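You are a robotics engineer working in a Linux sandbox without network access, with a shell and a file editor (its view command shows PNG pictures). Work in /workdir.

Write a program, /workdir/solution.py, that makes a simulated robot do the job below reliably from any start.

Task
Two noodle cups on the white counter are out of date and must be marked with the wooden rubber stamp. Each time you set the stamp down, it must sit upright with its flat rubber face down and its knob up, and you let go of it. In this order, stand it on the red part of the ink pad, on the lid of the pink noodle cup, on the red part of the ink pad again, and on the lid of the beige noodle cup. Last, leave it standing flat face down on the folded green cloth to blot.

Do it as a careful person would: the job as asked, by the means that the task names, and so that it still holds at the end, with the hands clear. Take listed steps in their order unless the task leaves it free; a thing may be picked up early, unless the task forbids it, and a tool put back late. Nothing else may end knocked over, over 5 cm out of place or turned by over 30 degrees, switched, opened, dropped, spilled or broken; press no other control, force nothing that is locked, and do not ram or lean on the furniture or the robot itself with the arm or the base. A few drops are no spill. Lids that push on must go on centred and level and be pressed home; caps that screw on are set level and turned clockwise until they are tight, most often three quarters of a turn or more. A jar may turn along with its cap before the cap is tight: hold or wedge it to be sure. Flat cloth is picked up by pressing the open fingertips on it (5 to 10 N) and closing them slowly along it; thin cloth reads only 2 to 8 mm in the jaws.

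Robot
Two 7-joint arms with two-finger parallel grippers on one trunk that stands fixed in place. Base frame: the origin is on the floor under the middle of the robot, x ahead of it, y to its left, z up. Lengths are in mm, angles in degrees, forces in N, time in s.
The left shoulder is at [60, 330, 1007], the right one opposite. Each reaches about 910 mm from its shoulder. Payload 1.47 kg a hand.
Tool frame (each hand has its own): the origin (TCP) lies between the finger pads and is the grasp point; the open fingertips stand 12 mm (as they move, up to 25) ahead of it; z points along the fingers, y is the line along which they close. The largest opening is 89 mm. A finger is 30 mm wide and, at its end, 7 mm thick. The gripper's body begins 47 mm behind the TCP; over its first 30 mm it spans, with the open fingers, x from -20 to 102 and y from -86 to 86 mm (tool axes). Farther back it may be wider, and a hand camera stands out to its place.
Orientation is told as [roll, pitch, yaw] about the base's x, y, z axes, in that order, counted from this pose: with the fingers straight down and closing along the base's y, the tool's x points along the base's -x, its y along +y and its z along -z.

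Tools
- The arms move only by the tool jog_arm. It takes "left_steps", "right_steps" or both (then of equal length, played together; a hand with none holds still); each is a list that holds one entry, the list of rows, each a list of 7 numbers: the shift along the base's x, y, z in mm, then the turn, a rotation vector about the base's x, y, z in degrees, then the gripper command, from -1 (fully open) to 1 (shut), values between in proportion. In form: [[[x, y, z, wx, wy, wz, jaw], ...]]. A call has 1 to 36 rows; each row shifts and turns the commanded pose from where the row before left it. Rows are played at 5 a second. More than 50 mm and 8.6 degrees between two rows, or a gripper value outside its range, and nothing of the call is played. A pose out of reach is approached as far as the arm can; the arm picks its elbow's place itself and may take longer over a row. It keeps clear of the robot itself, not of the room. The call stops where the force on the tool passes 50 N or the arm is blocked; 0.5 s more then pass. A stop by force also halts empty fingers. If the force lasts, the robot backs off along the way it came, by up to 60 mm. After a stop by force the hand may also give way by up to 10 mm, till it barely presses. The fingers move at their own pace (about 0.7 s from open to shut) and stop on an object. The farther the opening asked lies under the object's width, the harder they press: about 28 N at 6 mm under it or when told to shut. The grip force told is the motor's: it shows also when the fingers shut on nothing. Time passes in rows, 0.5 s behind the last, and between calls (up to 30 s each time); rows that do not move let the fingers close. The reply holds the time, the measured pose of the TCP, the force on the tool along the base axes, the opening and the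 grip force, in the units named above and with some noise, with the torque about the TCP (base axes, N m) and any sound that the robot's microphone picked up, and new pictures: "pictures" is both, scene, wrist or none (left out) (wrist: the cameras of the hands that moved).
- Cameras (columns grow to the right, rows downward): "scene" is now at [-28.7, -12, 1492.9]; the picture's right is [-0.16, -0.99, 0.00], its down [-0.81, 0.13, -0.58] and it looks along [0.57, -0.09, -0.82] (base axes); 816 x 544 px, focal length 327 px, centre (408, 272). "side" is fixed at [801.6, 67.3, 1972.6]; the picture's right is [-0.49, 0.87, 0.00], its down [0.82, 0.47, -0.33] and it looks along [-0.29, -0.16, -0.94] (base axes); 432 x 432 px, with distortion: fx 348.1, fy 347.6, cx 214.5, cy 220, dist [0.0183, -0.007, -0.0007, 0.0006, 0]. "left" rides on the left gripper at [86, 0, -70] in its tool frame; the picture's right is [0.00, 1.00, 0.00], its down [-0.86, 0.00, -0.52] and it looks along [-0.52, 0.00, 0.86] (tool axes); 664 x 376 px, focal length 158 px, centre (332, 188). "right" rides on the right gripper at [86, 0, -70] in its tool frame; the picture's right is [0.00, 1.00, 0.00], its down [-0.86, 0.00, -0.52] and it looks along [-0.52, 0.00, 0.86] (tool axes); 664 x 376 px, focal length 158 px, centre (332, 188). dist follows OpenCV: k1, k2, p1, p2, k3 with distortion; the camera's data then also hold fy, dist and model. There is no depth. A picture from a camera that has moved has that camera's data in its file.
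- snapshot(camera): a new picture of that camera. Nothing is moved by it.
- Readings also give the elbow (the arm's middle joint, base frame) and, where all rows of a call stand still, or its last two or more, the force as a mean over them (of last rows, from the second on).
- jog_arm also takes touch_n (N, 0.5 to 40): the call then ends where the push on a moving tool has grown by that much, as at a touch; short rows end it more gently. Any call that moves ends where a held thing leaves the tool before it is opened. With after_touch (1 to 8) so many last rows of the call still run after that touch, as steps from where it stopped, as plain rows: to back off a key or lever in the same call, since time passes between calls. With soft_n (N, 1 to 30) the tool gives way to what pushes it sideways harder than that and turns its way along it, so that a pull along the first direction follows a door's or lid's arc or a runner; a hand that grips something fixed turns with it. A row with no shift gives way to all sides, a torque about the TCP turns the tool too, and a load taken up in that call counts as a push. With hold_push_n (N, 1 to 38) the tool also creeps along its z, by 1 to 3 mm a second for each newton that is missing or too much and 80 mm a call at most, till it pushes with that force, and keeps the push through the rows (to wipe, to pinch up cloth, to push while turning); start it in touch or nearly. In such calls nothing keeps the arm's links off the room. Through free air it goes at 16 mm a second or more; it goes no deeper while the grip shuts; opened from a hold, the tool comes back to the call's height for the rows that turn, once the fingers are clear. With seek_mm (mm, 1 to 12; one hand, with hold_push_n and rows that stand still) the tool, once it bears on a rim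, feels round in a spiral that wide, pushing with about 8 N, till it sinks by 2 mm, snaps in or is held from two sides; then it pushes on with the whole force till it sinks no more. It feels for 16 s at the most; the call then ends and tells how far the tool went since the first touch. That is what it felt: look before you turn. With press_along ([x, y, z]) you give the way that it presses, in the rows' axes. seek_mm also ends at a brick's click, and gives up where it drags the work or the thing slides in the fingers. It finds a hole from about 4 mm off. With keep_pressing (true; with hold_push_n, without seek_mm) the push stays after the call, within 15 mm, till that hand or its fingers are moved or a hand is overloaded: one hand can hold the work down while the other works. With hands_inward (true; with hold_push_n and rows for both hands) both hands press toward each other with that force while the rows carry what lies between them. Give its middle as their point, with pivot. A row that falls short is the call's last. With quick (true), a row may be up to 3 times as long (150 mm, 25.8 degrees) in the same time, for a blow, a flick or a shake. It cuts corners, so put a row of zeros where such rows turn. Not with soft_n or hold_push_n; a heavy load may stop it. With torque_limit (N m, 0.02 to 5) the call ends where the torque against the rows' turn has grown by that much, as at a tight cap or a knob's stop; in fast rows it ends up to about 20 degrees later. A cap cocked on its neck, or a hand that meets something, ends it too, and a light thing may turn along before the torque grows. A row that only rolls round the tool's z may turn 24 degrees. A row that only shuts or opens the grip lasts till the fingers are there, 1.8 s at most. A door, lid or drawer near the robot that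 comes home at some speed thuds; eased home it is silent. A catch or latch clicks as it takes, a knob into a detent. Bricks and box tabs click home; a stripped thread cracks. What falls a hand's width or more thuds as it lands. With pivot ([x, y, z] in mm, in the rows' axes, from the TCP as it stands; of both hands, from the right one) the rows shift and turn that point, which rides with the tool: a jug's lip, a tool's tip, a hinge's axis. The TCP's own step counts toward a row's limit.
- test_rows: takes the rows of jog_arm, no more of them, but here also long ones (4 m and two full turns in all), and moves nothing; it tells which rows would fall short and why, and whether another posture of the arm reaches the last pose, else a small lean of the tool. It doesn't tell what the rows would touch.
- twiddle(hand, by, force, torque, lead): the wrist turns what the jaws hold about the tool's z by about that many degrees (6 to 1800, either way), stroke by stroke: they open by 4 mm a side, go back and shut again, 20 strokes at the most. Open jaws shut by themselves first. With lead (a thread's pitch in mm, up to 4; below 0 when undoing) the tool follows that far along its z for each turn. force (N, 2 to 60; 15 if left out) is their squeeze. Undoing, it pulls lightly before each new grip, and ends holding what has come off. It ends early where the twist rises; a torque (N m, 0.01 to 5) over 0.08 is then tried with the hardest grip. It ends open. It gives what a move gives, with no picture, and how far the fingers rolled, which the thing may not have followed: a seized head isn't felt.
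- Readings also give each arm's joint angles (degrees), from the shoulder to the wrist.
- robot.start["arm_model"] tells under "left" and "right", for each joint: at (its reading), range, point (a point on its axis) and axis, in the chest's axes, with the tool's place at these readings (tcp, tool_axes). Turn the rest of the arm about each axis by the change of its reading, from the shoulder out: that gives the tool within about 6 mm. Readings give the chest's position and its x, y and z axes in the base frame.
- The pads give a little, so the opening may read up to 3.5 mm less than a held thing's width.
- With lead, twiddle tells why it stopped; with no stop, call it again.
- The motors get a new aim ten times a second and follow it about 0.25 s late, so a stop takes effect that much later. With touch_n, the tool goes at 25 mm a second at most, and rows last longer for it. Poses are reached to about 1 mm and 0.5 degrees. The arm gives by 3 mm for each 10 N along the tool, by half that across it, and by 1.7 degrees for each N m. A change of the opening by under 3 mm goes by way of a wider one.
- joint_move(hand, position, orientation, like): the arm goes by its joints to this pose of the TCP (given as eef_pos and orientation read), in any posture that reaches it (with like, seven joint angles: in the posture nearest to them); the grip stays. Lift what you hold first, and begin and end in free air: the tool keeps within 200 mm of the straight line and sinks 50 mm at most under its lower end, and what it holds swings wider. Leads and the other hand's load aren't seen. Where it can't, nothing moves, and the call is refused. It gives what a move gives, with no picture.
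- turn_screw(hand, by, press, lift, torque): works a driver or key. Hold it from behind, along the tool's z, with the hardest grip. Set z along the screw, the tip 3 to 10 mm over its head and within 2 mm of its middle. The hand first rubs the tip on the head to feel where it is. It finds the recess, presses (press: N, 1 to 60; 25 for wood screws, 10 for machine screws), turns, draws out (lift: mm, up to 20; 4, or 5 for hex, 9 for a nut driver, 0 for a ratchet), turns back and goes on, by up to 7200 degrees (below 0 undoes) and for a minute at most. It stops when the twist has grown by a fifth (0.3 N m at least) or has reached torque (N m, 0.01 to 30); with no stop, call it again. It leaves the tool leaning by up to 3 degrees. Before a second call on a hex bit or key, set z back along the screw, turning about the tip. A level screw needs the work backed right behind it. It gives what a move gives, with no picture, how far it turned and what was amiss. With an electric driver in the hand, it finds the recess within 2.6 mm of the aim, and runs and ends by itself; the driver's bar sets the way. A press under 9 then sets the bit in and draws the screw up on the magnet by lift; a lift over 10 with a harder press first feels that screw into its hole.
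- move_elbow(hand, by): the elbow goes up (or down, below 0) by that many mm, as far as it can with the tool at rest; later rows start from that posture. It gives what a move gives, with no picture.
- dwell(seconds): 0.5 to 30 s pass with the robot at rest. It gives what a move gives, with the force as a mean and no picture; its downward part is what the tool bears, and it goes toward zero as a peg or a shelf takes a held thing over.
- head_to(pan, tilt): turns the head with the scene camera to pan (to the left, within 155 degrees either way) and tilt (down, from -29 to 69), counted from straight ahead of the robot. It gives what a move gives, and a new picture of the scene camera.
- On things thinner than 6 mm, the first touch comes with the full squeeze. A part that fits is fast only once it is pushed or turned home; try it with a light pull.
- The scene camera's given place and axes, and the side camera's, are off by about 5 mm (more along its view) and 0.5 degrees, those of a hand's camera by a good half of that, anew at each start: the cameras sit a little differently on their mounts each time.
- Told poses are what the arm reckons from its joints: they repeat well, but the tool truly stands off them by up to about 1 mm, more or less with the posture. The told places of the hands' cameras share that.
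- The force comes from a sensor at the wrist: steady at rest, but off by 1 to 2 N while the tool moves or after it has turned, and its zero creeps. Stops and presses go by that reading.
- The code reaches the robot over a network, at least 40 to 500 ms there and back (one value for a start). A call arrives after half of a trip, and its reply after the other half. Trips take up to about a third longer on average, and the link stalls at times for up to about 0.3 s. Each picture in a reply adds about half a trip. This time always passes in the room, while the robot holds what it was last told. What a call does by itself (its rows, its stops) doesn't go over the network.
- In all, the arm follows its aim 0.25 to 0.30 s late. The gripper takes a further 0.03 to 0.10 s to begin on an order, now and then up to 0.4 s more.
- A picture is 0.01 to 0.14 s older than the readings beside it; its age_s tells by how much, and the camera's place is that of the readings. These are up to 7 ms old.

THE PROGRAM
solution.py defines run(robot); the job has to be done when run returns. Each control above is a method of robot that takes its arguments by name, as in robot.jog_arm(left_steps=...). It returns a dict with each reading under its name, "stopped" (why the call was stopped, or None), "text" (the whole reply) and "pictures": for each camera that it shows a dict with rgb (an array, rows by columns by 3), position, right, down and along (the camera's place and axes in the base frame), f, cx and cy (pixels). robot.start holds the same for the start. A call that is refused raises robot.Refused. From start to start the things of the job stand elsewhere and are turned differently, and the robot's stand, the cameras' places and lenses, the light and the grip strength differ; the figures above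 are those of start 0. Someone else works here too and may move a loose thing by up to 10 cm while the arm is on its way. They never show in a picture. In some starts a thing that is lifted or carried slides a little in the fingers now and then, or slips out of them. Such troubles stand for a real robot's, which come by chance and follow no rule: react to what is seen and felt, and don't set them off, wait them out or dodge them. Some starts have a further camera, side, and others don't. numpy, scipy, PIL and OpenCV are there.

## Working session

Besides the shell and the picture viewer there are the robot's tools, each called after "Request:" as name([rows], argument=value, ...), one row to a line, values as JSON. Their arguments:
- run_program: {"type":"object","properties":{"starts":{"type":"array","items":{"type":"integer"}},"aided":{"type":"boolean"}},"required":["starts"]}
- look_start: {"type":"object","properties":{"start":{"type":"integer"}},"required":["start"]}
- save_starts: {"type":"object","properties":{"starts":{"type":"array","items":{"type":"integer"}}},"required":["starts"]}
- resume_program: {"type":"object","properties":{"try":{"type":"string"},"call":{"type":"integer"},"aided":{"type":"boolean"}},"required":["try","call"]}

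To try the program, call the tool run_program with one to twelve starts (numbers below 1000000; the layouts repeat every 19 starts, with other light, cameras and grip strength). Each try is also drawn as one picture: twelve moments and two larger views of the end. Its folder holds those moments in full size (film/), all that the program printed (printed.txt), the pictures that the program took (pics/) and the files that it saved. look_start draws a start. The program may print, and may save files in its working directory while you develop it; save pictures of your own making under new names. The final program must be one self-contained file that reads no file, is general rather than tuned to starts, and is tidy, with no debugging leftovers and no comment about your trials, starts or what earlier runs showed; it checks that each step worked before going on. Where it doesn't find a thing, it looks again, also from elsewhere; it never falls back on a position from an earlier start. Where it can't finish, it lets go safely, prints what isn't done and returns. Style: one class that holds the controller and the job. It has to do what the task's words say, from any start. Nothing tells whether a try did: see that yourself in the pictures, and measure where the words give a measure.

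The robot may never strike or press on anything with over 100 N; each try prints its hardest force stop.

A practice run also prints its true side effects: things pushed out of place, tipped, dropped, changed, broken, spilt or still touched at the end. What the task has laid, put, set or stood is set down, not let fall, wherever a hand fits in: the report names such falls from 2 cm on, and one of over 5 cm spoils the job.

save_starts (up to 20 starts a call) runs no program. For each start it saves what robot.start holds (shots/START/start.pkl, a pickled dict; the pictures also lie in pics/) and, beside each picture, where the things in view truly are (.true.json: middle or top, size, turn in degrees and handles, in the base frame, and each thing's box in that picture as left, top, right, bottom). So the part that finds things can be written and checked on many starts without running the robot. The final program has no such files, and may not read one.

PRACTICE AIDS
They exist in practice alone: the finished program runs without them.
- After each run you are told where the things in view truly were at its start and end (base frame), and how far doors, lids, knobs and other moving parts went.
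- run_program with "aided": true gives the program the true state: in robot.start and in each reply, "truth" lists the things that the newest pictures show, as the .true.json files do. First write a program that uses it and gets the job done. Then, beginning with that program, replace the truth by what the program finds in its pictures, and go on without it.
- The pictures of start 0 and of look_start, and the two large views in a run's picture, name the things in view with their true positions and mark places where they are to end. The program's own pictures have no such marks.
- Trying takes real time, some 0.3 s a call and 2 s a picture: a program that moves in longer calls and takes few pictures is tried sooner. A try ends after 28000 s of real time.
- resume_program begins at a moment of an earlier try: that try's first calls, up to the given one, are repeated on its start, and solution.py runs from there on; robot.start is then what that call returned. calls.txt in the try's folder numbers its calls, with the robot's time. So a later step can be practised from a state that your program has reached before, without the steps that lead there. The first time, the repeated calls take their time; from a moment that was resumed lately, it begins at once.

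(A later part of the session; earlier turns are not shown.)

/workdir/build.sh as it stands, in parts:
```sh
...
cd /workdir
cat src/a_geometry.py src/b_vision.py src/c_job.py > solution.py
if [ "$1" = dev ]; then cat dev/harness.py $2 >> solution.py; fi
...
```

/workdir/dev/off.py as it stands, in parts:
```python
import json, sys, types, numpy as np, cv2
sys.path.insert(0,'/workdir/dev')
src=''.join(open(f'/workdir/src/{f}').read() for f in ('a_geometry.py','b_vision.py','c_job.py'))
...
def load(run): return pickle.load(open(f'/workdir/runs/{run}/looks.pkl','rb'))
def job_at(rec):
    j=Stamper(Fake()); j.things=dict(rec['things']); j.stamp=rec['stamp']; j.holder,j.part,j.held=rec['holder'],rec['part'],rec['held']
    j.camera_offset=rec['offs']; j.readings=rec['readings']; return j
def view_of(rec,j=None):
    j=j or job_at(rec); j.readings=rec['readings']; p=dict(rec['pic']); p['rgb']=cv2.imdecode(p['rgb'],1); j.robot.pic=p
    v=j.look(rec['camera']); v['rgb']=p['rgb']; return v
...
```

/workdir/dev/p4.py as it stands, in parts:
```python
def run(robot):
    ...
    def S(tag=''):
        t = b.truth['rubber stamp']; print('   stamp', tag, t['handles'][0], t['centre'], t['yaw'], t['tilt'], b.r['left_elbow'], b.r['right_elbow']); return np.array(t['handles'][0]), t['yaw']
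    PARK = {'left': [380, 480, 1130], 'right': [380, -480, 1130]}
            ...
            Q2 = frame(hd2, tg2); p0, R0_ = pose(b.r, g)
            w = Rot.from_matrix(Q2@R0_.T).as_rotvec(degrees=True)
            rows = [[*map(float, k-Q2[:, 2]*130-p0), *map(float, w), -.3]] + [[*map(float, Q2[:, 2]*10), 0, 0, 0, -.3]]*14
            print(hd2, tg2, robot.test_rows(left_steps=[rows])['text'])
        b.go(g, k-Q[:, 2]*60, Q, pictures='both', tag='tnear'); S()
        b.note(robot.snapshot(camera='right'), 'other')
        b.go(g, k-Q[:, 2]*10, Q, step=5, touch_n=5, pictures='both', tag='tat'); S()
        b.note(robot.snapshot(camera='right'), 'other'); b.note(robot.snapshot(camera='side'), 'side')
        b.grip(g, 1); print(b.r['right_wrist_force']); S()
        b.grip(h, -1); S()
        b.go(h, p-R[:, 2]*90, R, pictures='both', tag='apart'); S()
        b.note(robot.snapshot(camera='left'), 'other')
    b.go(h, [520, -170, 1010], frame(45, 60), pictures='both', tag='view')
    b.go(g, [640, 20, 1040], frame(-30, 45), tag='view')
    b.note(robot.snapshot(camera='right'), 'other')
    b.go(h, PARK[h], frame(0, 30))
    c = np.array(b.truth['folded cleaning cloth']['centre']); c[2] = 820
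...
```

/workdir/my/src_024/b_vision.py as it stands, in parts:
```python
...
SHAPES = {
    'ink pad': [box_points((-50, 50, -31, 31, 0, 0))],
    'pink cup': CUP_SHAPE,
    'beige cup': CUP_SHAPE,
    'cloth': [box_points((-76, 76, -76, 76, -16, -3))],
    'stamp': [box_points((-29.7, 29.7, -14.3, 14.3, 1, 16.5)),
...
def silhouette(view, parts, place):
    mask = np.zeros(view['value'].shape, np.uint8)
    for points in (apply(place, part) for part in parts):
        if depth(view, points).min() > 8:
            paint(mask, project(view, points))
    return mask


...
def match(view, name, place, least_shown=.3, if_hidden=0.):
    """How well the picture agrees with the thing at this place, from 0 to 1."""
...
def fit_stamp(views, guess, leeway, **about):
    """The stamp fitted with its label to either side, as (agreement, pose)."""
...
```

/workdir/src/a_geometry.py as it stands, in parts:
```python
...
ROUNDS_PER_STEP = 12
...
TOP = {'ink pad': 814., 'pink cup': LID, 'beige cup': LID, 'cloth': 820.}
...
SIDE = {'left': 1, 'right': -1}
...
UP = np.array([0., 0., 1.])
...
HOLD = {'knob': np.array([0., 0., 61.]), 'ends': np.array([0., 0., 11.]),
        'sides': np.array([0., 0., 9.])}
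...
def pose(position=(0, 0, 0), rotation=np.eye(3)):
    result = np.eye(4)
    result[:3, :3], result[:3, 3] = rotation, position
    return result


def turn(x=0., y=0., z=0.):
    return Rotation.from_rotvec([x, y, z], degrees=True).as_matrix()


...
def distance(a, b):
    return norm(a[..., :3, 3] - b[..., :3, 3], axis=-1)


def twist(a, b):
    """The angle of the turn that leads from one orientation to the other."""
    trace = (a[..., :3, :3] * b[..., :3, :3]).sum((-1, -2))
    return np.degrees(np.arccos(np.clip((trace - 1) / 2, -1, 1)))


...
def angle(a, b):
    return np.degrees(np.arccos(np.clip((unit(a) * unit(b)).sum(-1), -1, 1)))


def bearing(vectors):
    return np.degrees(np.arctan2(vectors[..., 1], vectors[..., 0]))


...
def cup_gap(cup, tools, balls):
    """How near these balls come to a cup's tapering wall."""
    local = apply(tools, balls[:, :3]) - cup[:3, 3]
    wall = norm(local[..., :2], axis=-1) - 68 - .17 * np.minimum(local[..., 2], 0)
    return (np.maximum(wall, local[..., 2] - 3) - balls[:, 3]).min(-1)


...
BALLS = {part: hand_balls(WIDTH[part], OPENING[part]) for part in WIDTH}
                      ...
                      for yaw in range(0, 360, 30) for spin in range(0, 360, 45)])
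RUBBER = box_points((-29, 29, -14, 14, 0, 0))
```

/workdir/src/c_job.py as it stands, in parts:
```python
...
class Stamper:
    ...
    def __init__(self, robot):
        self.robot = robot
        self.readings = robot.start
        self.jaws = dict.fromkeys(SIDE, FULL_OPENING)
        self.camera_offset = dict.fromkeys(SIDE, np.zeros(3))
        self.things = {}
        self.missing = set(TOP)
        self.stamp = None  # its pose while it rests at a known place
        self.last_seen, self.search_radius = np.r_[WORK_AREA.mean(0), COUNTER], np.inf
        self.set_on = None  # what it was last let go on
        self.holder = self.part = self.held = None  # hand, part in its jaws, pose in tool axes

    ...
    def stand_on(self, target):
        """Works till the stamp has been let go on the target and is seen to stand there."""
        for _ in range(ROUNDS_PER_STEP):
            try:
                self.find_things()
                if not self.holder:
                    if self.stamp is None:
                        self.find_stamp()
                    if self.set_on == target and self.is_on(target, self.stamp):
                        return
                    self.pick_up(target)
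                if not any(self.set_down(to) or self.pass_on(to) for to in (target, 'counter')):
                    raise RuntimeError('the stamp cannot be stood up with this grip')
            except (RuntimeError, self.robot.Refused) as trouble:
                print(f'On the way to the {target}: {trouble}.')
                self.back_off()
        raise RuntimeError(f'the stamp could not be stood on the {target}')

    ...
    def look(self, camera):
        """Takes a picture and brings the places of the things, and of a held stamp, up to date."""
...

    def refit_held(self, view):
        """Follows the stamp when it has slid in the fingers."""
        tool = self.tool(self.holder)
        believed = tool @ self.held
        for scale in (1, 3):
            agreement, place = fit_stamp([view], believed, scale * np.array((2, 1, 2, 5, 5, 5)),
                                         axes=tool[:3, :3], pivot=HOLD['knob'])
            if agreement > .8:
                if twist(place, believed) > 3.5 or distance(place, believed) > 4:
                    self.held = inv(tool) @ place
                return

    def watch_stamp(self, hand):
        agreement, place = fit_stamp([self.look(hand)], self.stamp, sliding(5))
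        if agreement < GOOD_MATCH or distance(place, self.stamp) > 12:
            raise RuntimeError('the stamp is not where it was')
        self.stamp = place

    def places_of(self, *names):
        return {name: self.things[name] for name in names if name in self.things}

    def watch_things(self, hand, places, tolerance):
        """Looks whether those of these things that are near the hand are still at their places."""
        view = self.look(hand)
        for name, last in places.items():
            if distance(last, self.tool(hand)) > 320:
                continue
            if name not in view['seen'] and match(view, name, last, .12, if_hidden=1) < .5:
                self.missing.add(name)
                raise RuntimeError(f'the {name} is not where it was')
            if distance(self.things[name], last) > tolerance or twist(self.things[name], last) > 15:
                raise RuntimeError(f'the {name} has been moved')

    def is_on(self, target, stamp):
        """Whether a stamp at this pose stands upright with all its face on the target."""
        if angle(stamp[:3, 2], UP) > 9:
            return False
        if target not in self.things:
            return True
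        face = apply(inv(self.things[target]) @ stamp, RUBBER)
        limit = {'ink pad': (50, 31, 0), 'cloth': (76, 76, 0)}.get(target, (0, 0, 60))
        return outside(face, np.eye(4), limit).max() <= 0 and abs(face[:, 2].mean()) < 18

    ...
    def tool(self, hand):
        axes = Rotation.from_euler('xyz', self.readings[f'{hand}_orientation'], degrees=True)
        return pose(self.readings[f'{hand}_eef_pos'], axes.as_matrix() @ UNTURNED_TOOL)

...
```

View /workdir/my/a.png

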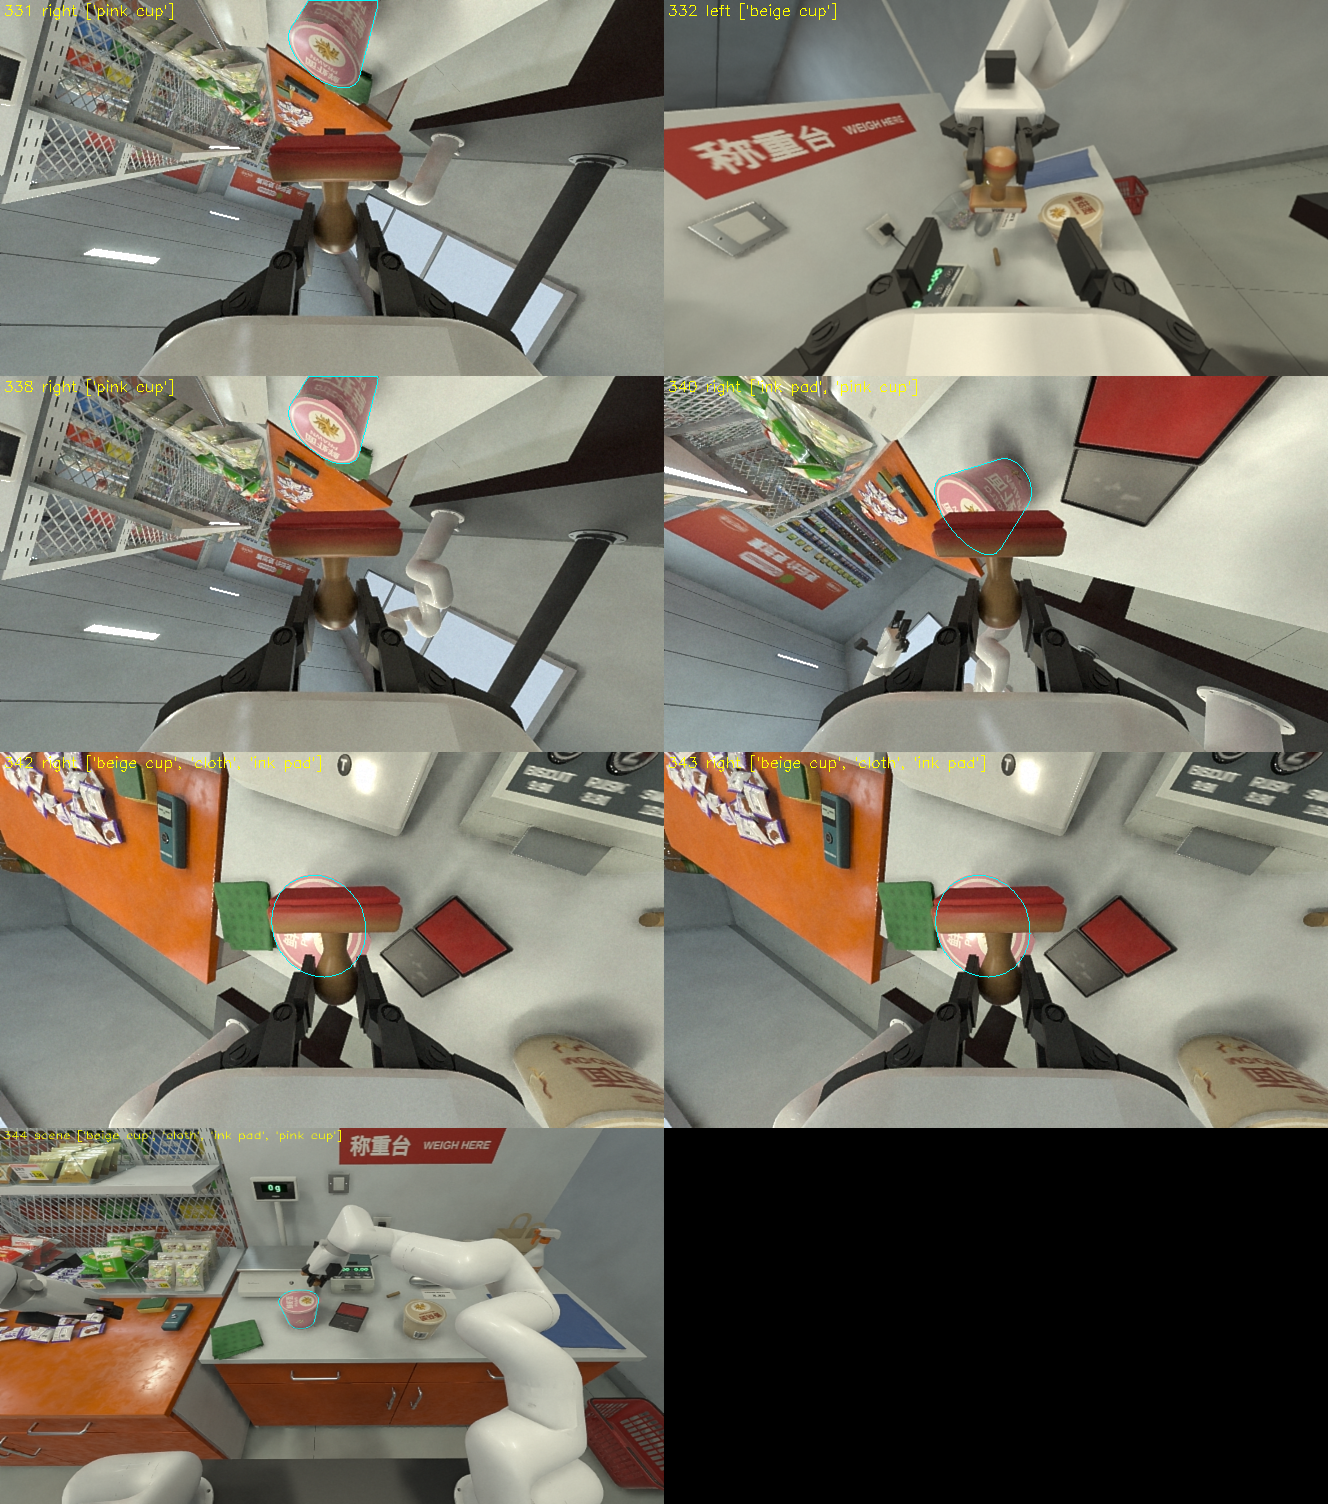

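```bash
cd /workdir && grep -v " look \[" runs/025_start2/out.txt | grep -v watch_stamp | cut -c1-200 | head -120
```

```text
   3.4 #1 rest ['left']  cpu 0.0
   7.2 #3 rest ['right']  cpu 0.0
  17.9 #13 inspect [] True | knob [644.  81. 861.] tilt 0 yaw -16 err [2. 2. 0.] true tilt 0 yaw -16.0 cpu 1.5
 found [642.0, 79.0, 839.0] tilt 0 err [2. 2. 0.] axis err 0 est tilt 0
  17.9 #14 choose_grip ['ink pad'] right knob tilt 36 head 44 strain 0.1 cam 0.6 cpu 0.2
  30.2 #21 take_hold ['right', 'knob']  | knob [642.  79. 861.] tilt 0 yaw -15 err [-0.  1. -0.] true tilt 0 yaw -16.0 w 31.2 F [0.2, 0.0, 0.1] j [ 17.  36.  19. 102. -11.   8.  -6.] cpu 0.0
  31.6 #24 choose_spot ['ink pad'] [ 0. -0.] cpu 0.0
DROP 1 near [612. -58. 903.] call 29
On the way to the ink pad: the stamp slipped out of the fingers.
  51.8 #39 inspect [] True | knob [595. -32. 861.] tilt 0 yaw -58 err [2. 1. 0.] true tilt 0 yaw -58.0 cpu 1.3
FOUND [593.0, -33.0, 839.0] tilt 0 err [2. 1. 0.] axis err 0 est tilt 0
  51.8 #40 choose_grip ['ink pad'] right knob tilt 28 head 47 strain 0.1 cam 0.5 cpu 0.2
  64.0 #47 take_hold ['right', 'knob']  | knob [594. -34. 861.] tilt 0 yaw -57 err [-0.  0. -0.] true tilt 0 yaw -58.0 w 30.8 F [0.1, 0.3, 0.3] j [ 54.  22. -27. 116.  49.  23. -59.] cpu 0.0
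  65.5 #50 choose_spot ['ink pad'] [-0.  0.] cpu 0.0
  73.1 #55 carry []  cpu 0.6
  80.2 #60 touch_down ['right']  | knob [ 755. -144.  875.] tilt 0 yaw -113 w 30.8 F [0.2, 0.1, 0.7] j [ 55.  50. -50.  87.  38.  35.   6.] cpu 0.0
  84.1 #64 set_down ['ink pad'] True cpu 1.5
  84.1 #64 stand_on ['ink pad']  cpu 8.6
  84.1 #65 choose_grip ['pink cup'] right knob tilt 36 head 6 strain 0.1 cam 0.6 cpu 0.3
  95.5 #72 take_hold ['right', 'knob']  | knob [ 755. -145.  875.] tilt 0 yaw -114 err [-1.  1.  0.] true tilt 0 yaw -114.0 w 31.2 F [0.2, 0.0, 0.0] j [ 49.  42. -38.  97.  45.  17. -19.] cpu 0.0
  96.9 #75 choose_spot ['pink cup'] [ 0. -0.] cpu 0.0
 104.5 #80 carry []  cpu 0.6
 111.7 #85 touch_down ['right']  | knob [769.  44. 973.] tilt 0 yaw -92 w 31.2 F [-0.1, 0.0, 0.5] j [ 49.  49. -36.  65.  39.  39. -20.] cpu 0.0
 115.6 #89 set_down ['pink cup'] True cpu 1.5
 115.6 #89 stand_on ['pink cup']  cpu 2.4
 115.6 #90 choose_grip ['ink pad'] right knob tilt 36 head 29 strain 0.3 cam 0.6 cpu 0.2
 126.5 #97 take_hold ['right', 'knob']  | knob [769.  43. 973.] tilt 0 yaw -91 err [-1.  0.  0.] true tilt 0 yaw -91.0 w 30.8 F [0.1, 0.3, 0.0] j [ 48.  49. -34.  65.  38.  39. -20.] cpu 0.0
 128.0 #100 choose_spot ['ink pad'] [-0.  0.] cpu 0.0
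DROP 2 near [ 776.  -84. 1000.] call 103
On the way to the ink pad: the stamp slipped out of the fingers.
 151.7 #119 inspect [] True | knob [826. -30. 816.] tilt 90 yaw -65 err [-0.  0.  0.] true tilt 89 yaw -65.0 cpu 3.1
FOUND [806.0, -40.0, 816.0] tilt 89 err [-0.  0.  0.] axis err 1 est tilt 90
 151.7 #119 choose_grip ['ink pad']  cpu 4.8
 151.7 #120 choose_pull [] right tilt 45 head 40 at [778. -63. 860.] pull [-72.  19.   0.] cpu 0.2
 180.2 #129 rest ['right']  cpu 0.0
 180.2 #129 draw_out []  cpu 0.3
On the way to the ink pad: no hand could take the stamp where it was.
 194.0 #142 inspect [] True | knob [753.  -9. 816.] tilt 90 yaw 115 err [-0.  2.  0.] true tilt 89 yaw -65.0 cpu 2.9
FOUND [733.0, -20.0, 816.0] tilt 89 err [-0.  2.  0.] axis err 1 est tilt 90
 194.0 #143 choose_grip ['ink pad'] right ends tilt 24 head 25 strain 0.0 cam 0.4 cpu 1.7
 209.5 #151 take_hold ['right', 'ends']  | knob [753. -12. 816.] tilt 90 yaw 115 err [-2. -4.  0.] true tilt 89 yaw -61.0 w 62.8 F [0.8, -0.5, 4.2] j [ 17.  41.   9.  90. -13.  25.   8.] cpu 0.0
 210.9 #153 choose_spot ['ink pad'] None cpu 0.0
 210.9 #153 set_down ['ink pad'] False cpu 0.0
    test: left hand would fall short: row 4 (row 4: the arm is stretched; short by 10.0 mm and 0.0 degrees; another posture of the arm reaches the last pose)
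 232.0 #166 take_hold ['left', 'knob']  | knob [ 734.  -10. 1058.] tilt 36 yaw 122 err [-1. -1.  1.] true tilt 35 yaw -58.0 w 30.8 F [0.3, -1.9, 1.0] j [19. 32.  6. 71. 17. 45. 13.] cpu 0.0
 240.2 #170 rest ['right']  cpu 0.0
 240.2 #170 pass_on ['ink pad'] True cpu 0.8
 240.2 #171 choose_spot ['ink pad'] [ 0. -0.] cpu 0.0
 247.4 #176 carry []  cpu 0.6
 254.3 #181 touch_down ['left']  | knob [ 748. -137.  876.] tilt 0 yaw 75 w 30.8 F [-0.1, -0.2, 0.6] j [ 10.  61.  35.  68.  11.  14. -53.] cpu 0.0
 258.0 #185 set_down ['ink pad'] True cpu 1.5
 258.0 #185 stand_on ['ink pad']  cpu 18.5
 265.8 #187 rest ['left']  cpu 0.0
 265.8 #188 choose_grip ['beige cup'] right knob tilt 28 head 0 strain 0.1 cam 0.5 cpu 0.5
 278.1 #195 take_hold ['right', 'knob']  | knob [ 749. -135.  875.] tilt 0 yaw 75 err [-1.  1. -0.] true tilt 0 yaw -105.0 w 30.8 F [0.1, 0.2, 0.1] j [ 14.  36.   4.  91. -22.  28.  34.] cpu 0.0
 279.5 #198 choose_spot ['beige cup'] [ 0. -0.] cpu 0.0
DROP 3 near [ 717. -297. 1000.] call 203
    ! 203 ['heard: thud'] None
On the way to the beige cup: the stamp slipped out of the fingers.
 305.7 #219 inspect [] True | knob [ 836. -418.  816.] tilt 90 yaw 10 err [0. 2. 0.] true tilt 89 yaw -170.0 cpu 3.9
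FOUND [832.0, -398.0, 816.0] tilt 89 err [0. 2. 0.] axis err 0 est tilt 90
 305.7 #219 choose_grip ['beige cup']  cpu 10.9
 305.7 #220 choose_pull [] right tilt 60 head 60 at [ 826. -382.  850.] pull [-72. -19.   0.] cpu 0.2
 343.6 #229 rest ['right']  cpu 0.0
 343.6 #229 draw_out []  cpu 0.2
On the way to the beige cup: no hand could take the stamp where it was.
 357.8 #243 inspect [] True | knob [ 761. -440.  816.] tilt 90 yaw -170 err [0. 1. 0.] true tilt 89 yaw -170.0 cpu 2.8
FOUND [757.0, -420.0, 816.0] tilt 89 err [0. 1. 0.] axis err 0 est tilt 90
 357.8 #243 choose_grip ['beige cup']  cpu 11.7
 357.8 #244 choose_pull [] right tilt 60 head 60 at [ 766. -398.  850.] pull [ -0. -75.   0.] cpu 0.3
 394.9 #253 rest ['right']  cpu 0.0
 394.9 #253 draw_out []  cpu 0.3
On the way to the beige cup: no hand could take the stamp where it was.
 407.9 #266 inspect [] True | knob [ 759. -517.  816.] tilt 90 yaw -170 err [1. 2. 0.] true tilt 89 yaw -170.0 cpu 2.9
FOUND [754.0, -498.0, 816.0] tilt 89 err [1. 2. 0.] axis err 1 est tilt 90
    test: right hand would fall short: row 6 (row 6: the arm is stretched; short by 9.0 mm and 0.0 degrees; another posture of the arm reaches the last pose)
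 407.9 #268 choose_grip ['beige cup'] right knob tilt 15 head 10 strain 2.5 cam 0.0 cpu 6.3
 427.4 #275 take_hold ['right', 'knob']  | knob [ 760. -515.  817.] tilt 90 yaw -169 err [0. 3. 1.] true tilt 89 yaw -168.0 w 31.2 F [0.2, 0.1, 0.2] j [ -7.  50. -15.  71.  24.  49.  50.] cpu 0.0
 428.8 #278 choose_spot ['beige cup'] [-0.  0.] cpu 0.0
 439.9 #285 carry []  cpu 1.2
On the way to the beige cup: the stamp met nothing to stand on.
 452.0 #292 choose_spot ['beige cup'] [ 0. -0.] cpu 0.0
 455.8 #295 carry []  cpu 0.4
On the way to the beige cup: the stamp met nothing to stand on.
 466.9 #302 choose_spot ['beige cup'] [0. 0.] cpu 0.0
 469.9 #305 carry []  cpu 0.4
On the way to the beige cup: the stamp met nothing to stand on.
 480.8 #312 choose_spot ['beige cup'] [0. 0.] cpu 0.0
 483.8 #315 carry []  cpu 0.4
On the way to the beige cup: the stamp met nothing to stand on.
 494.8 #322 choose_spot ['beige cup'] [-0.  0.] cpu 0.0
 497.8 #325 carry []  cpu 0.5
On the way to the beige cup: the stamp met nothing to stand on.
 508.7 #332 choose_spot ['beige cup'] [0. 0.] cpu 0.0
 511.7 #335 carry []  cpu 0.4
On the way to the beige cup: the stamp met nothing to stand on.
 522.8 #342 choose_spot ['beige cup'] [ 0. -0.] cpu 0.0
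 525.8 #345 carry []  cpu 0.4
On the way to the beige cup: the stamp met nothing to stand on.
 536.6 #352 choose_spot ['beige cup'] [-0. -0.] cpu 0.0
 539.6 #355 carry []  cpu 0.4
On the way to the beige cup: the stamp met nothing to stand on.
 550.5 #362 choose_spot ['beige cup'] [0. 0.] cpu 0.0
 553.5 #365 carry []  cpu 0.4
On the way to the beige cup: the stamp met nothing to stand on.
 564.5 #372 choose_spot ['cloth'] [-0. -0.] cpu 0.0
 583.3 #383 carry []  cpu 2.1
While clearing up: the stamp met nothing to stand on.
 595.0 #390 choose_spot ['counter'] [ 769. -240.] cpu 0.0
 609.8 #399 carry []  cpu 1.4
While clearing up: there is no room for the hand.
 636.3 #407 rest ['right']  cpu 0.0
Stopped: the stamp could not be stood on the beige cup. Not done: standing the stamp on the beige cup, then the cloth, then the ink pad, then the pink cup, then the ink pad, then the beige cup, then t
offsets {'left': array([-1. , -2. , -0.3]), 'right': array([-1.8,  2.2, -1.2])}
```

```bash
cd /workdir && sed -n '/#275 take_hold/,/#305/p' runs/025_start2/out.txt | cut -c1-220; cat > /tmp/a.py <<'E'
import sys; sys.path.insert(0,'/workdir/dev')
from off import *
L=load('025_start2')
ims=[]
for r in L:
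    if 270<=r['n']<=300 and r['camera']!='scene':
        j=job_at(r); v=view_of(r,j)
        im=v['rgb'][...,::-1].copy(); cv2.putText(im,f"{r['n']} {r['camera']} {sorted(v['seen'])}",(3,15),0,.5,(0,255,255),1)
        if j.holder:
            m=silhouette(v,SHAPES['stamp'],j.tool(j.holder)@j.held); cs,_=cv2.findContours(m,cv2.RETR_LIST,cv2.CHAIN_APPROX_NONE); cv2.drawContours(im,cs,-1,(255,255,0),1)
            print(r['n'],match(v,'stamp',j.tool(j.holder)@j.held), r['readings']['right_gripper_width'])
        ims.append(cv2.resize(im,(664,376)))
ims=ims[:8]
while len(ims)%2: ims.append(ims[0]*0)
cv2.imwrite('my/a.png',np.vstack([np.hstack(ims[i:i+2]) for i in range(0,len(ims),2)]))
E
python3 /tmp/a.py
```

```text
 427.4 #275 take_hold ['right', 'knob']  | knob [ 760. -515.  817.] tilt 90 yaw -169 err [0. 3. 1.] true tilt 89 yaw -168.0 w 31.2 F [0.2, 0.1, 0.2] j [ -7.  50. -15.  71.  24.  49.  50.] cpu 0.0
 428.8 #277 look ['scene'] beig clot ink  pink | knob [ 760. -516.  837.] tilt 90 yaw -169 err [0. 3. 1.] true tilt 89 yaw -168.0 cpu 0.2
 428.8 #278 choose_spot ['beige cup'] [-0.  0.] cpu 0.0
 428.8 #280 look ['right']  | knob [ 760. -515.  836.] tilt 82 yaw -167 err [0. 4. 0.] true tilt 89 yaw -168.0 cpu 0.2
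 433.6 #282 look ['right']  | knob [ 793. -458.  962.] tilt 49 yaw -145 err [ 2. -5. 10.] true tilt 30 yaw 162.0 cpu 0.4
 437.0 #284 look ['right']  | knob [ 721. -388.  998.] tilt 9 yaw -116 err [-2.  1. 11.] true tilt 70 yaw -147.0 cpu 0.4
 439.9 #285 carry []  cpu 1.2
 439.9 #286 look ['right'] ink  | knob [ 668. -363. 1016.] tilt 24 yaw -61 err [ 4. -5. 30.] true tilt 86 yaw -117.0 cpu 0.4
 443.3 #288 look ['right'] beig | knob [ 659. -356.  993.] tilt 0 yaw -107 err [  3. -17.  25.] true tilt 63 yaw 172.0 cpu 0.2
On the way to the beige cup: the stamp met nothing to stand on.
 452.0 #292 choose_spot ['beige cup'] [ 0. -0.] cpu 0.0
 452.0 #294 look ['right'] beig | knob [ 659. -359.  997.] tilt 1 yaw -107 err [  3. -17.  23.] true tilt 109 yaw -128.0 cpu 0.3
 455.8 #295 carry []  cpu 0.4
 455.8 #296 look ['right'] beig ink  | knob [ 660. -358.  997.] tilt 0 yaw -77 err [ 12. -13.  22.] true tilt 109 yaw -97.0 cpu 0.4
 457.9 #298 look ['right'] beig ink  | knob [ 661. -357.  992.] tilt 0 yaw -77 err [ 11. -12.  23.] true tilt 109 yaw -97.0 cpu 0.5
On the way to the beige cup: the stamp met nothing to stand on.
 466.9 #302 choose_spot ['beige cup'] [0. 0.] cpu 0.0
 466.9 #304 look ['right'] beig ink  | knob [ 660. -358.  998.] tilt 0 yaw -77 err [ 11. -13.  23.] true tilt 109 yaw -97.0 cpu 0.4
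 469.9 #305 carry []  cpu 0.4
280 0.9201943278312683 31.2
282 0.390743613243103 30.8
284 0.41695910692214966 30.8
286 0.8341478705406189 30.8
288 0.829322874546051 30.8
294 0.5712478756904602 30.8
296 0.5402602553367615 30.8
298 0.5398696064949036 30.8
```

View /workdir/my/a.png

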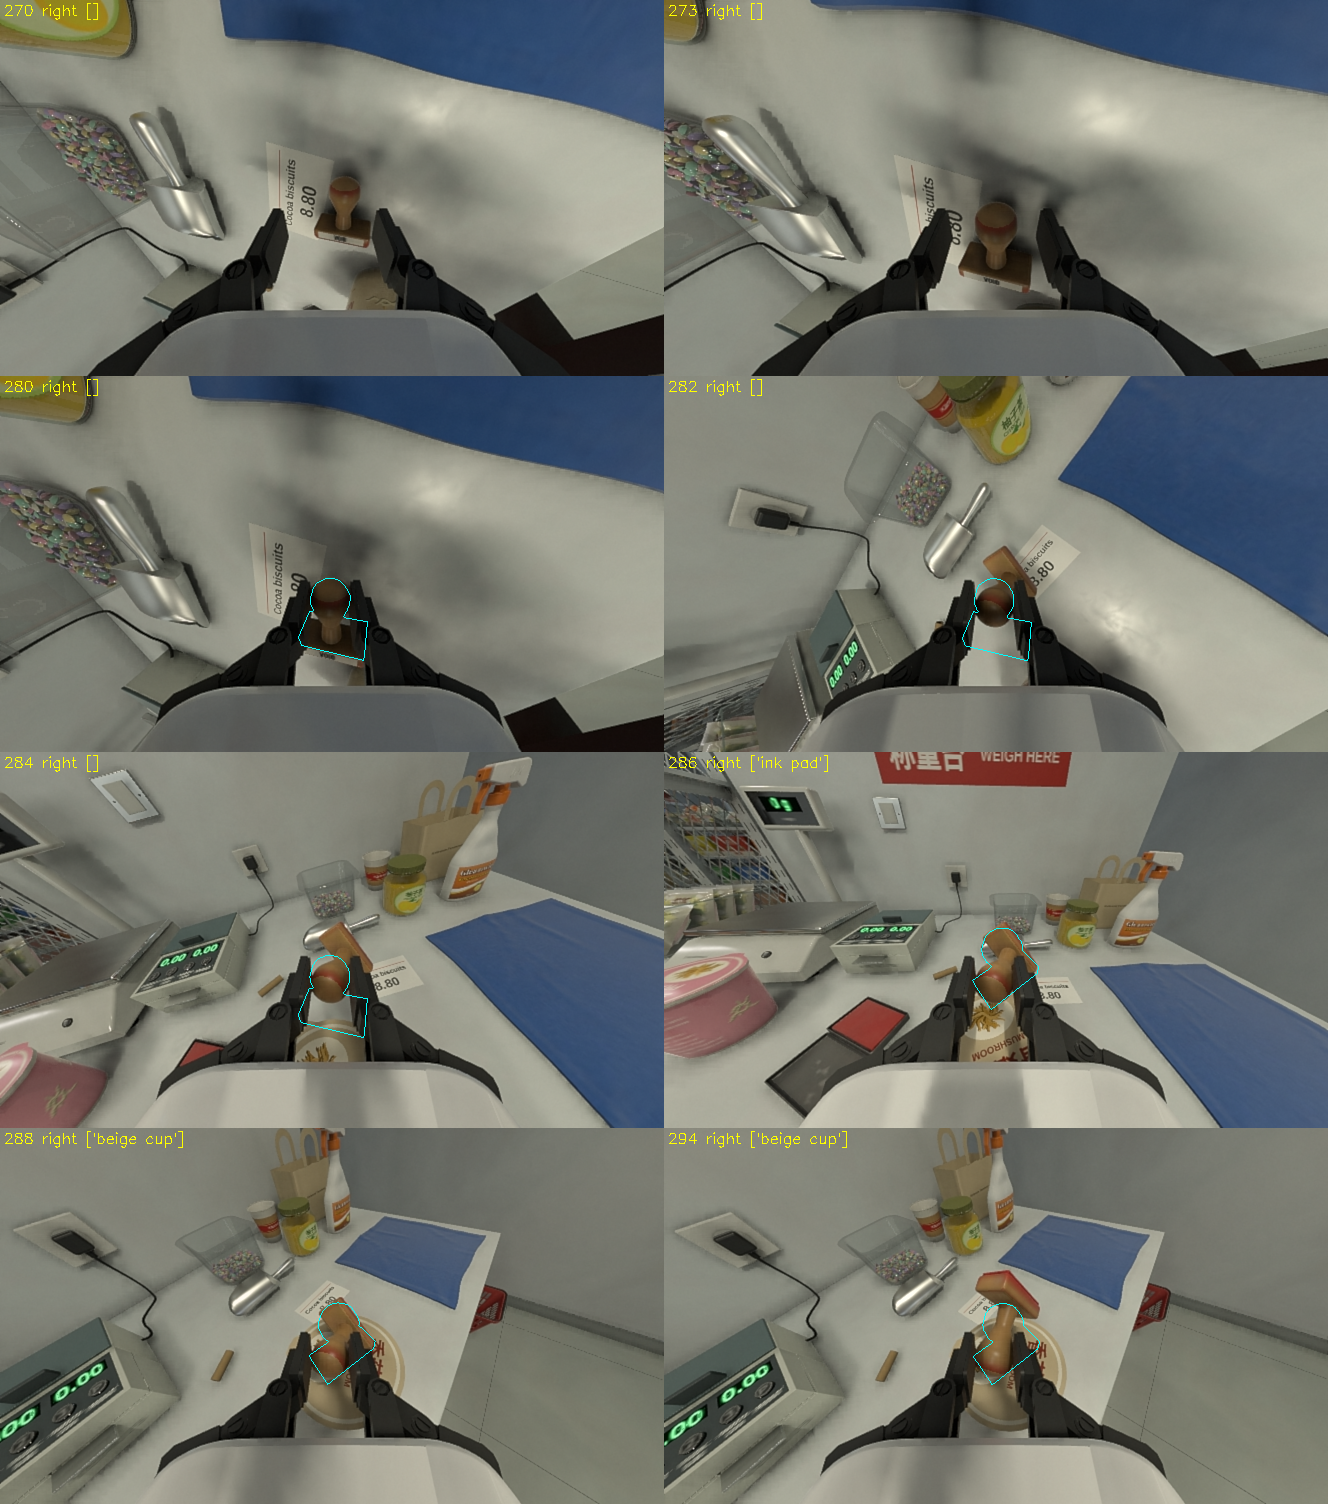

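```bash
cd /workdir && cat > /tmp/a.py <<'E'
import sys; sys.path.insert(0,'/workdir/dev')
from off import *
for run in ('025_start2','025_start12','025_start4','025_start7'):
    L=load(run); prev={}; print(run)
    for r in L:
        for n,t in r['truth'].items():
            if n=='rubber stamp' or 'centre' not in t: continue
            c=np.array(t['centre'])
            if n in prev and norm(c-prev[n][0])>4:
                tl={h:np.round(r['readings'][h+'_eef_pos']) for h in SIDE}
                print('  ',n,prev[n][1],'->',r['n'],prev[n][0],c,[b for b in r['by'] if b not in ('g','look')][-2:],'holder',r['holder'],tl[r['camera']] if r['camera'] in SIDE else '')
                prev[n]=(c,r['n'])
            elif n in prev: prev[n]=(prev[n][0],r['n'])
            else: prev[n]=(c,r['n'])
E
python3 /tmp/a.py
```

```text
025_start2
   prawn noodle cup 119 -> 130 [768.  44. 856.] [760. 103. 856.] ['find_stamp', 'views_around'] holder None 
   ink pad 149 -> 153 [ 719. -132.  808.] [ 717. -125.  808.] ['stand_on', 'pick_up'] holder right 
   old price card 219 -> 230 [ 890. -430.  800.] [ 818. -450.  800.] ['find_stamp', 'views_around'] holder None 
   old price card 243 -> 254 [ 818. -450.  800.] [ 816. -478.  800.] ['find_stamp', 'views_around'] holder None 
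   old price card 280 -> 282 [ 816. -478.  800.] [ 815. -485.  800.] ['carry', 'watch_things'] holder right [ 782. -455.  975.]
   marshmallow bag 382 -> 384 [946. 574. 877.] [1019.  577.  877.] ['set_down', 'watch_things'] holder right [678. 300. 900.]
   marshmallow bag 386 -> 392 [1019.  577.  877.] [946. 574. 877.] ['carry', 'watch_things'] holder right [675. 297. 990.]
025_start12
   mushroom noodle cup 129 -> 132 [ 564. -252.  856.] [ 601. -293.  856.] ['find_stamp', 'inspect'] holder None [ 660. -139.  931.]
025_start4
025_start7
```

```bash
cd /workdir && cat > /tmp/a.py <<'E'
import sys; sys.path.insert(0,'/workdir/dev')
from off import *
L=load('025_start12'); ims=[]
for r in L:
    if 118<=r['n']<=136:
        j=job_at(r); t=r['truth']['mushroom noodle cup']['centre']; cup=pose((t[0],t[1],912))
        old=pose((564,-252,912))
        tl=j.tool('right')
        print(r['n'],r['camera'],r['by'][-4:],tl[:3,3],'tilt',angle(tl[:3,2],-UP).round(),'head',bearing(tl[:3,2]).round(),'gap old',cup_gap(old,tl,BALLS['knob']).round(),'elbow',r['readings']['right_elbow'],t, r['things']['beige cup'][:2,3], r['readings']['right_wrist_force'])
        im=cv2.imdecode(r['pic']['rgb'],1)[...,::-1].copy(); cv2.putText(im,f"{r['n']} {r['camera']}",(3,15),0,.5,(0,255,255),1); ims.append(cv2.resize(im,(498,282)))
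ims=ims[:9]
while len(ims)%3: ims.append(ims[0]*0)
cv2.imwrite('my/a.png',np.vstack([np.hstack(ims[i:i+3]) for i in range(0,len(ims),3)]))
E
python3 /tmp/a.py; sed -n '119,134p' runs/025_start12/calls.txt | cut -c1-200
```

```text
118 right ['g', 'carry', 'watch_things', 'look'] [ 690.2  -18.9 1002.4] tilt 28.0 head 26.0 gap old 123.0 elbow [217.1, -252.9, 1248.0] [564.0, -252.0, 856.0] [ 559.03 -254.78] [0.3, 0.1, -0.2]
123 right ['find_stamp', 'find_stamp', 'views_around', 'look'] [ 698.6  -50.3 1032.2] tilt 28.0 head 24.0 gap old 123.0 elbow [212.0, -264.1, 1255.0] [564.0, -252.0, 856.0] [ 559.03 -254.78] [0.1, -0.1, 0.0]
126 right ['find_stamp', 'g', 'inspect', 'look'] [ 588.  -193.7 1052.3] tilt 30.0 head 15.0 gap old 105.0 elbow [73.9, -329.2, 1304.2] [564.0, -252.0, 856.0] [ 559.03 -254.78] [0.3, 0.0, 0.4]
129 right ['find_stamp', 'g', 'inspect', 'look'] [ 647.6 -230.1 1068.5] tilt 18.0 head 14.0 gap old 122.0 elbow [155.1, -309.8, 1289.1] [564.0, -252.0, 856.0] [ 563.16 -253.58] [0.3, -0.4, -0.2]
132 right ['find_stamp', 'g', 'inspect', 'look'] [ 660.  -138.7  931.1] tilt 30.0 head 17.0 gap old 25.0 elbow [184.2, -286.0, 1274.0] [601.0, -293.0, 856.0] [ 563.37 -253.28] [0.2, 0.1, 0.1]
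135 right ['find_stamp', 'g', 'inspect', 'look'] [ 695.3 -181.4  936.2] tilt 18.0 head 18.0 gap old 46.0 elbow [223.0, -289.0, 1252.0] [601.0, -293.0, 856.0] [ 563.37 -253.28] [0.2, -0.3, -0.3]
119 159.4 s jog_arm
120 161.7 s dwell
121 163.5 s jog_arm
122 165.4 s jog_arm
123 165.8 s snapshot
124 166.8 s test_rows
125 168.9 s jog_arm
126 169.3 s snapshot
127 170.0 s test_rows
128 171.5 s jog_arm
129 171.9 s snapshot
130 174.4 s test_rows
131 176.6 s jog_arm
132 176.9 s snapshot
133 177.6 s test_rows
134 179.1 s jog_arm
```

```bash
cd /workdir && python3 - <<'E'
import re
p='src/c_job.py'; s=open(p).read()
old=s[s.index("    def refit_held(self, view):"):s.index("    def watch_stamp(self, hand):")]
new='''    def refit_held(self, view):
        """Follows the stamp when it has slid in the fingers, or has swung round its knob."""
        def fitted(guess, scale=1):
            agreement, place = fit_stamp([view], guess, scale * np.array((2, 1, 2, 5, 5, 5)),
                                         axes=tool[:3, :3], pivot=HOLD['knob'])
            return agreement * (distance(place @ knob, believed @ knob) < 12), place

        tool, knob = self.tool(self.holder), pose(HOLD['knob'])
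        believed = tool @ self.held
        first, place = fitted(believed)
        agreement, place = (first, place) if first > .8 else fitted(believed, 3)
        if max(first, agreement) < .7:
            swung = pose((believed @ knob)[:3, 3], tool[:3, :3]) @ SWINGS @ inv(knob)
            likely = sorted(swung, key=lambda guess: -match(view, 'stamp', guess))[:4]
            agreement, place = max(map(fitted, likely), key=lambda pair: pair[0])
        if agreement > .8 and (twist(place, believed) > 3.5 or distance(place, believed) > 4):
            self.held = inv(tool) @ place

'''
s=s.replace(old,new)
old=s[s.index("    def watch_things(self, hand, places, tolerance):"):s.index("    def is_on(self, target, stamp):")]
new='''    def watch_things(self, hand, places, tolerance):
        """Looks whether those of these things that are near the hand are still at their places."""
        view = self.look(hand)
        for name, last in places.items():
            if distance(last, self.tool(hand)) > 320:
                continue
            confirmed = name in self.doubted and distance(self.doubted[name], last) < 15
            if not (confirmed or name in view['seen'] or match(view, name, last, .12, 1) > .5):
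                self.doubted[name] = last
                self.missing.add(name)
                raise RuntimeError(f'the {name} is not seen where it was')
            if distance(self.things[name], last) > tolerance or twist(self.things[name], last) > 15:
                raise RuntimeError(f'the {name} has been moved')

'''
s=s.replace(old,new)
s=s.replace("""        self.missing = set(TOP)
""","""        self.missing = set(TOP)
        self.doubted = {}  # where things were missed in this step, and so were looked for anew
""")
s=s.replace("""is seen to stand there.\"\"\"
        for _ in range(ROUNDS_PER_STEP):""","""is seen to stand there.\"\"\"
        self.doubted = {}
        for _ in range(ROUNDS_PER_STEP):""")
s=s.replace("abs(face[:, 2].mean()) < 18","abs(face[:, 2].mean()) < 25")
open(p,'w').write(s)
p='src/a_geometry.py'; s=open(p).read()
s=s.replace("""RUBBER = box_points""","""# Its orientations, in tool axes, after swinging round its knob between the jaws.
SWINGS = np.array([pose(rotation=turn(y=swing) @ turn(x=lean) @ turn(z=spin))
                   for swing in range(0, 360, 20) for lean in (-25, 0, 25)
                   for spin in range(0, 180, 30)])
RUBBER = box_points""")
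open(p,'w').write(s)
E
ls runs/*/looks.pkl | wc -l
cat > dev/o10.py <<'E'
"""refit_held on all logged knob holds, chained; prints the doubtful ones"""
import sys,glob,time; sys.path.insert(0,'/workdir/dev')
import off
from off import *
n=0; firsts=[]
for f in sorted(glob.glob('/workdir/runs/02[45]*/looks.pkl')):
    run=f.split('/')[-2]; L=load(run); held=None; last=None
    for r in L:
        if r['holder'] and r['camera']==r['holder'] and r['part']=='knob':
            j=job_at(r)
            if held is not None and last==r['holder'] and r['n']-ln<12: j.held=held
            t=r['truth']['rubber stamp']; ax=np.array(t['handles'][0])-t['centre']
            before=j.tool(j.holder)@j.held; c=time.process_time(); v=view_of(r,j); c=time.process_time()-c; after=j.tool(j.holder)@j.held
            held,last,ln=j.held,r['holder'],r['n']; n+=1
            e0,e1=angle(before[:3,2],ax),angle(after[:3,2],ax)
            if e1>7 or e0>10 or c>1: print(run,r['n'],f'before {e0:.0f} after {e1:.0f} cpu {c:.1f} w',r['readings'][r['holder']+'_gripper_width'],flush=True)
        elif not r['holder']: held=None
print(n)
E
time python3 dev/o10.py
```

```text
22
024_start12 81 before 0 after 7 cpu 0.2 w 25.2
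024_start12 320 before 10 after 35 cpu 0.2 w 30.7
025_start12 34 before 4 after 7 cpu 0.1 w 24.9
025_start12 84 before 6 after 8 cpu 0.1 w 26.1
025_start12 88 before 3 after 7 cpu 0.1 w 25.5
025_start12 100 before 6 after 7 cpu 0.2 w 25.5
025_start12 331 before 1 after 46 cpu 0.2 w 31.3
025_start12 338 before 46 after 46 cpu 0.2 w 31.3
025_start12 340 before 45 after 45 cpu 0.2 w 31.3
025_start12 342 before 45 after 45 cpu 0.3 w 31.3
025_start12 343 before 45 after 45 cpu 0.2 w 31.3
025_start12 347 before 45 after 21 cpu 0.2 w 31.3
025_start12 348 before 21 after 21 cpu 0.1 w 31.3
025_start12 352 before 21 after 21 cpu 0.1 w 31.3
025_start12 353 before 21 after 21 cpu 0.1 w 31.3
025_start12 357 before 21 after 21 cpu 0.1 w 31.3
025_start12 358 before 21 after 21 cpu 0.1 w 31.3
025_start12 362 before 21 after 21 cpu 0.1 w 31.3
025_start12 363 before 21 after 21 cpu 0.1 w 31.3
025_start12 367 before 21 after 21 cpu 0.1 w 31.3
025_start12 368 before 21 after 21 cpu 0.2 w 31.3
025_start12 372 before 21 after 21 cpu 0.1 w 31.3
025_start12 373 before 21 after 21 cpu 0.1 w 31.3
025_start12 377 before 21 after 21 cpu 0.1 w 31.3
025_start12 378 before 21 after 21 cpu 0.1 w 31.3
025_start12 382 before 18 after 18 cpu 0.1 w 31.3
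025_start12 385 before 18 after 18 cpu 0.1 w 31.3
025_start2 280 before 2 after 8 cpu 0.1 w 31.2
025_start2 282 before 77 after 77 cpu 0.2 w 30.8
025_start2 284 before 79 after 9 cpu 1.1 w 30.8
025_start2 286 before 10 after 10 cpu 0.1 w 30.8
025_start2 294 before 54 after 26 cpu 0.2 w 30.8
025_start2 296 before 25 after 21 cpu 0.1 w 30.8
025_start2 298 before 23 after 23 cpu 0.1 w 30.8
025_start2 304 before 21 after 21 cpu 0.1 w 30.8
025_start2 306 before 21 after 21 cpu 0.1 w 30.8
025_start2 308 before 21 after 21 cpu 0.1 w 30.8
025_start2 314 before 20 after 20 cpu 0.1 w 30.8
025_start2 316 before 21 after 21 cpu 0.1 w 30.8
025_start2 318 before 20 after 20 cpu 0.1 w 30.8
025_start2 324 before 22 after 22 cpu 0.1 w 30.8
025_start2 326 before 20 after 20 cpu 0.1 w 30.8
025_start2 328 before 21 after 21 cpu 0.1 w 30.8
025_start2 334 before 21 after 21 cpu 0.1 w 30.8
025_start2 336 before 21 after 18 cpu 0.1 w 30.8
025_start2 338 before 19 after 19 cpu 0.1 w 30.8
025_start2 344 before 18 after 18 cpu 0.1 w 30.8
025_start2 346 before 21 after 21 cpu 0.1 w 30.8
025_start2 348 before 18 after 18 cpu 0.1 w 30.8
025_start2 354 before 15 after 15 cpu 0.1 w 30.4
025_start2 356 before 15 after 15 cpu 0.1 w 30.4
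025_start2 358 before 16 after 16 cpu 0.1 w 30.4
025_start2 364 before 15 after 15 cpu 0.1 w 30.4
025_start2 366 before 14 after 14 cpu 0.1 w 30.4
025_start2 368 before 16 after 16 cpu 0.1 w 30.4
025_start2 374 before 15 after 15 cpu 0.1 w 30.4
025_start2 376 before 14 after 14 cpu 0.1 w 30.4
025_start2 378 before 15 after 15 cpu 0.1 w 30.4
025_start2 380 before 13 after 13 cpu 0.1 w 30.4
025_start2 382 before 14 after 14 cpu 0.1 w 30.4
025_start2 384 before 15 after 11 cpu 0.1 w 30.4
025_start2 386 before 12 after 12 cpu 0.1 w 30.4
025_start2 392 before 9 after 9 cpu 0.1 w 30.4
025_start2 394 before 8 after 8 cpu 0.1 w 30.4
025_start2 396 before 8 after 8 cpu 0.1 w 30.4
025_start2 398 before 8 after 8 cpu 0.1 w 30.4
025_start2 400 before 10 after 10 cpu 0.2 w 30.4
025_start4 58 before 2 after 8 cpu 0.1 w 27.6
387
real	1m0.054s
user	0m59.760s
sys	0m1.002s
```

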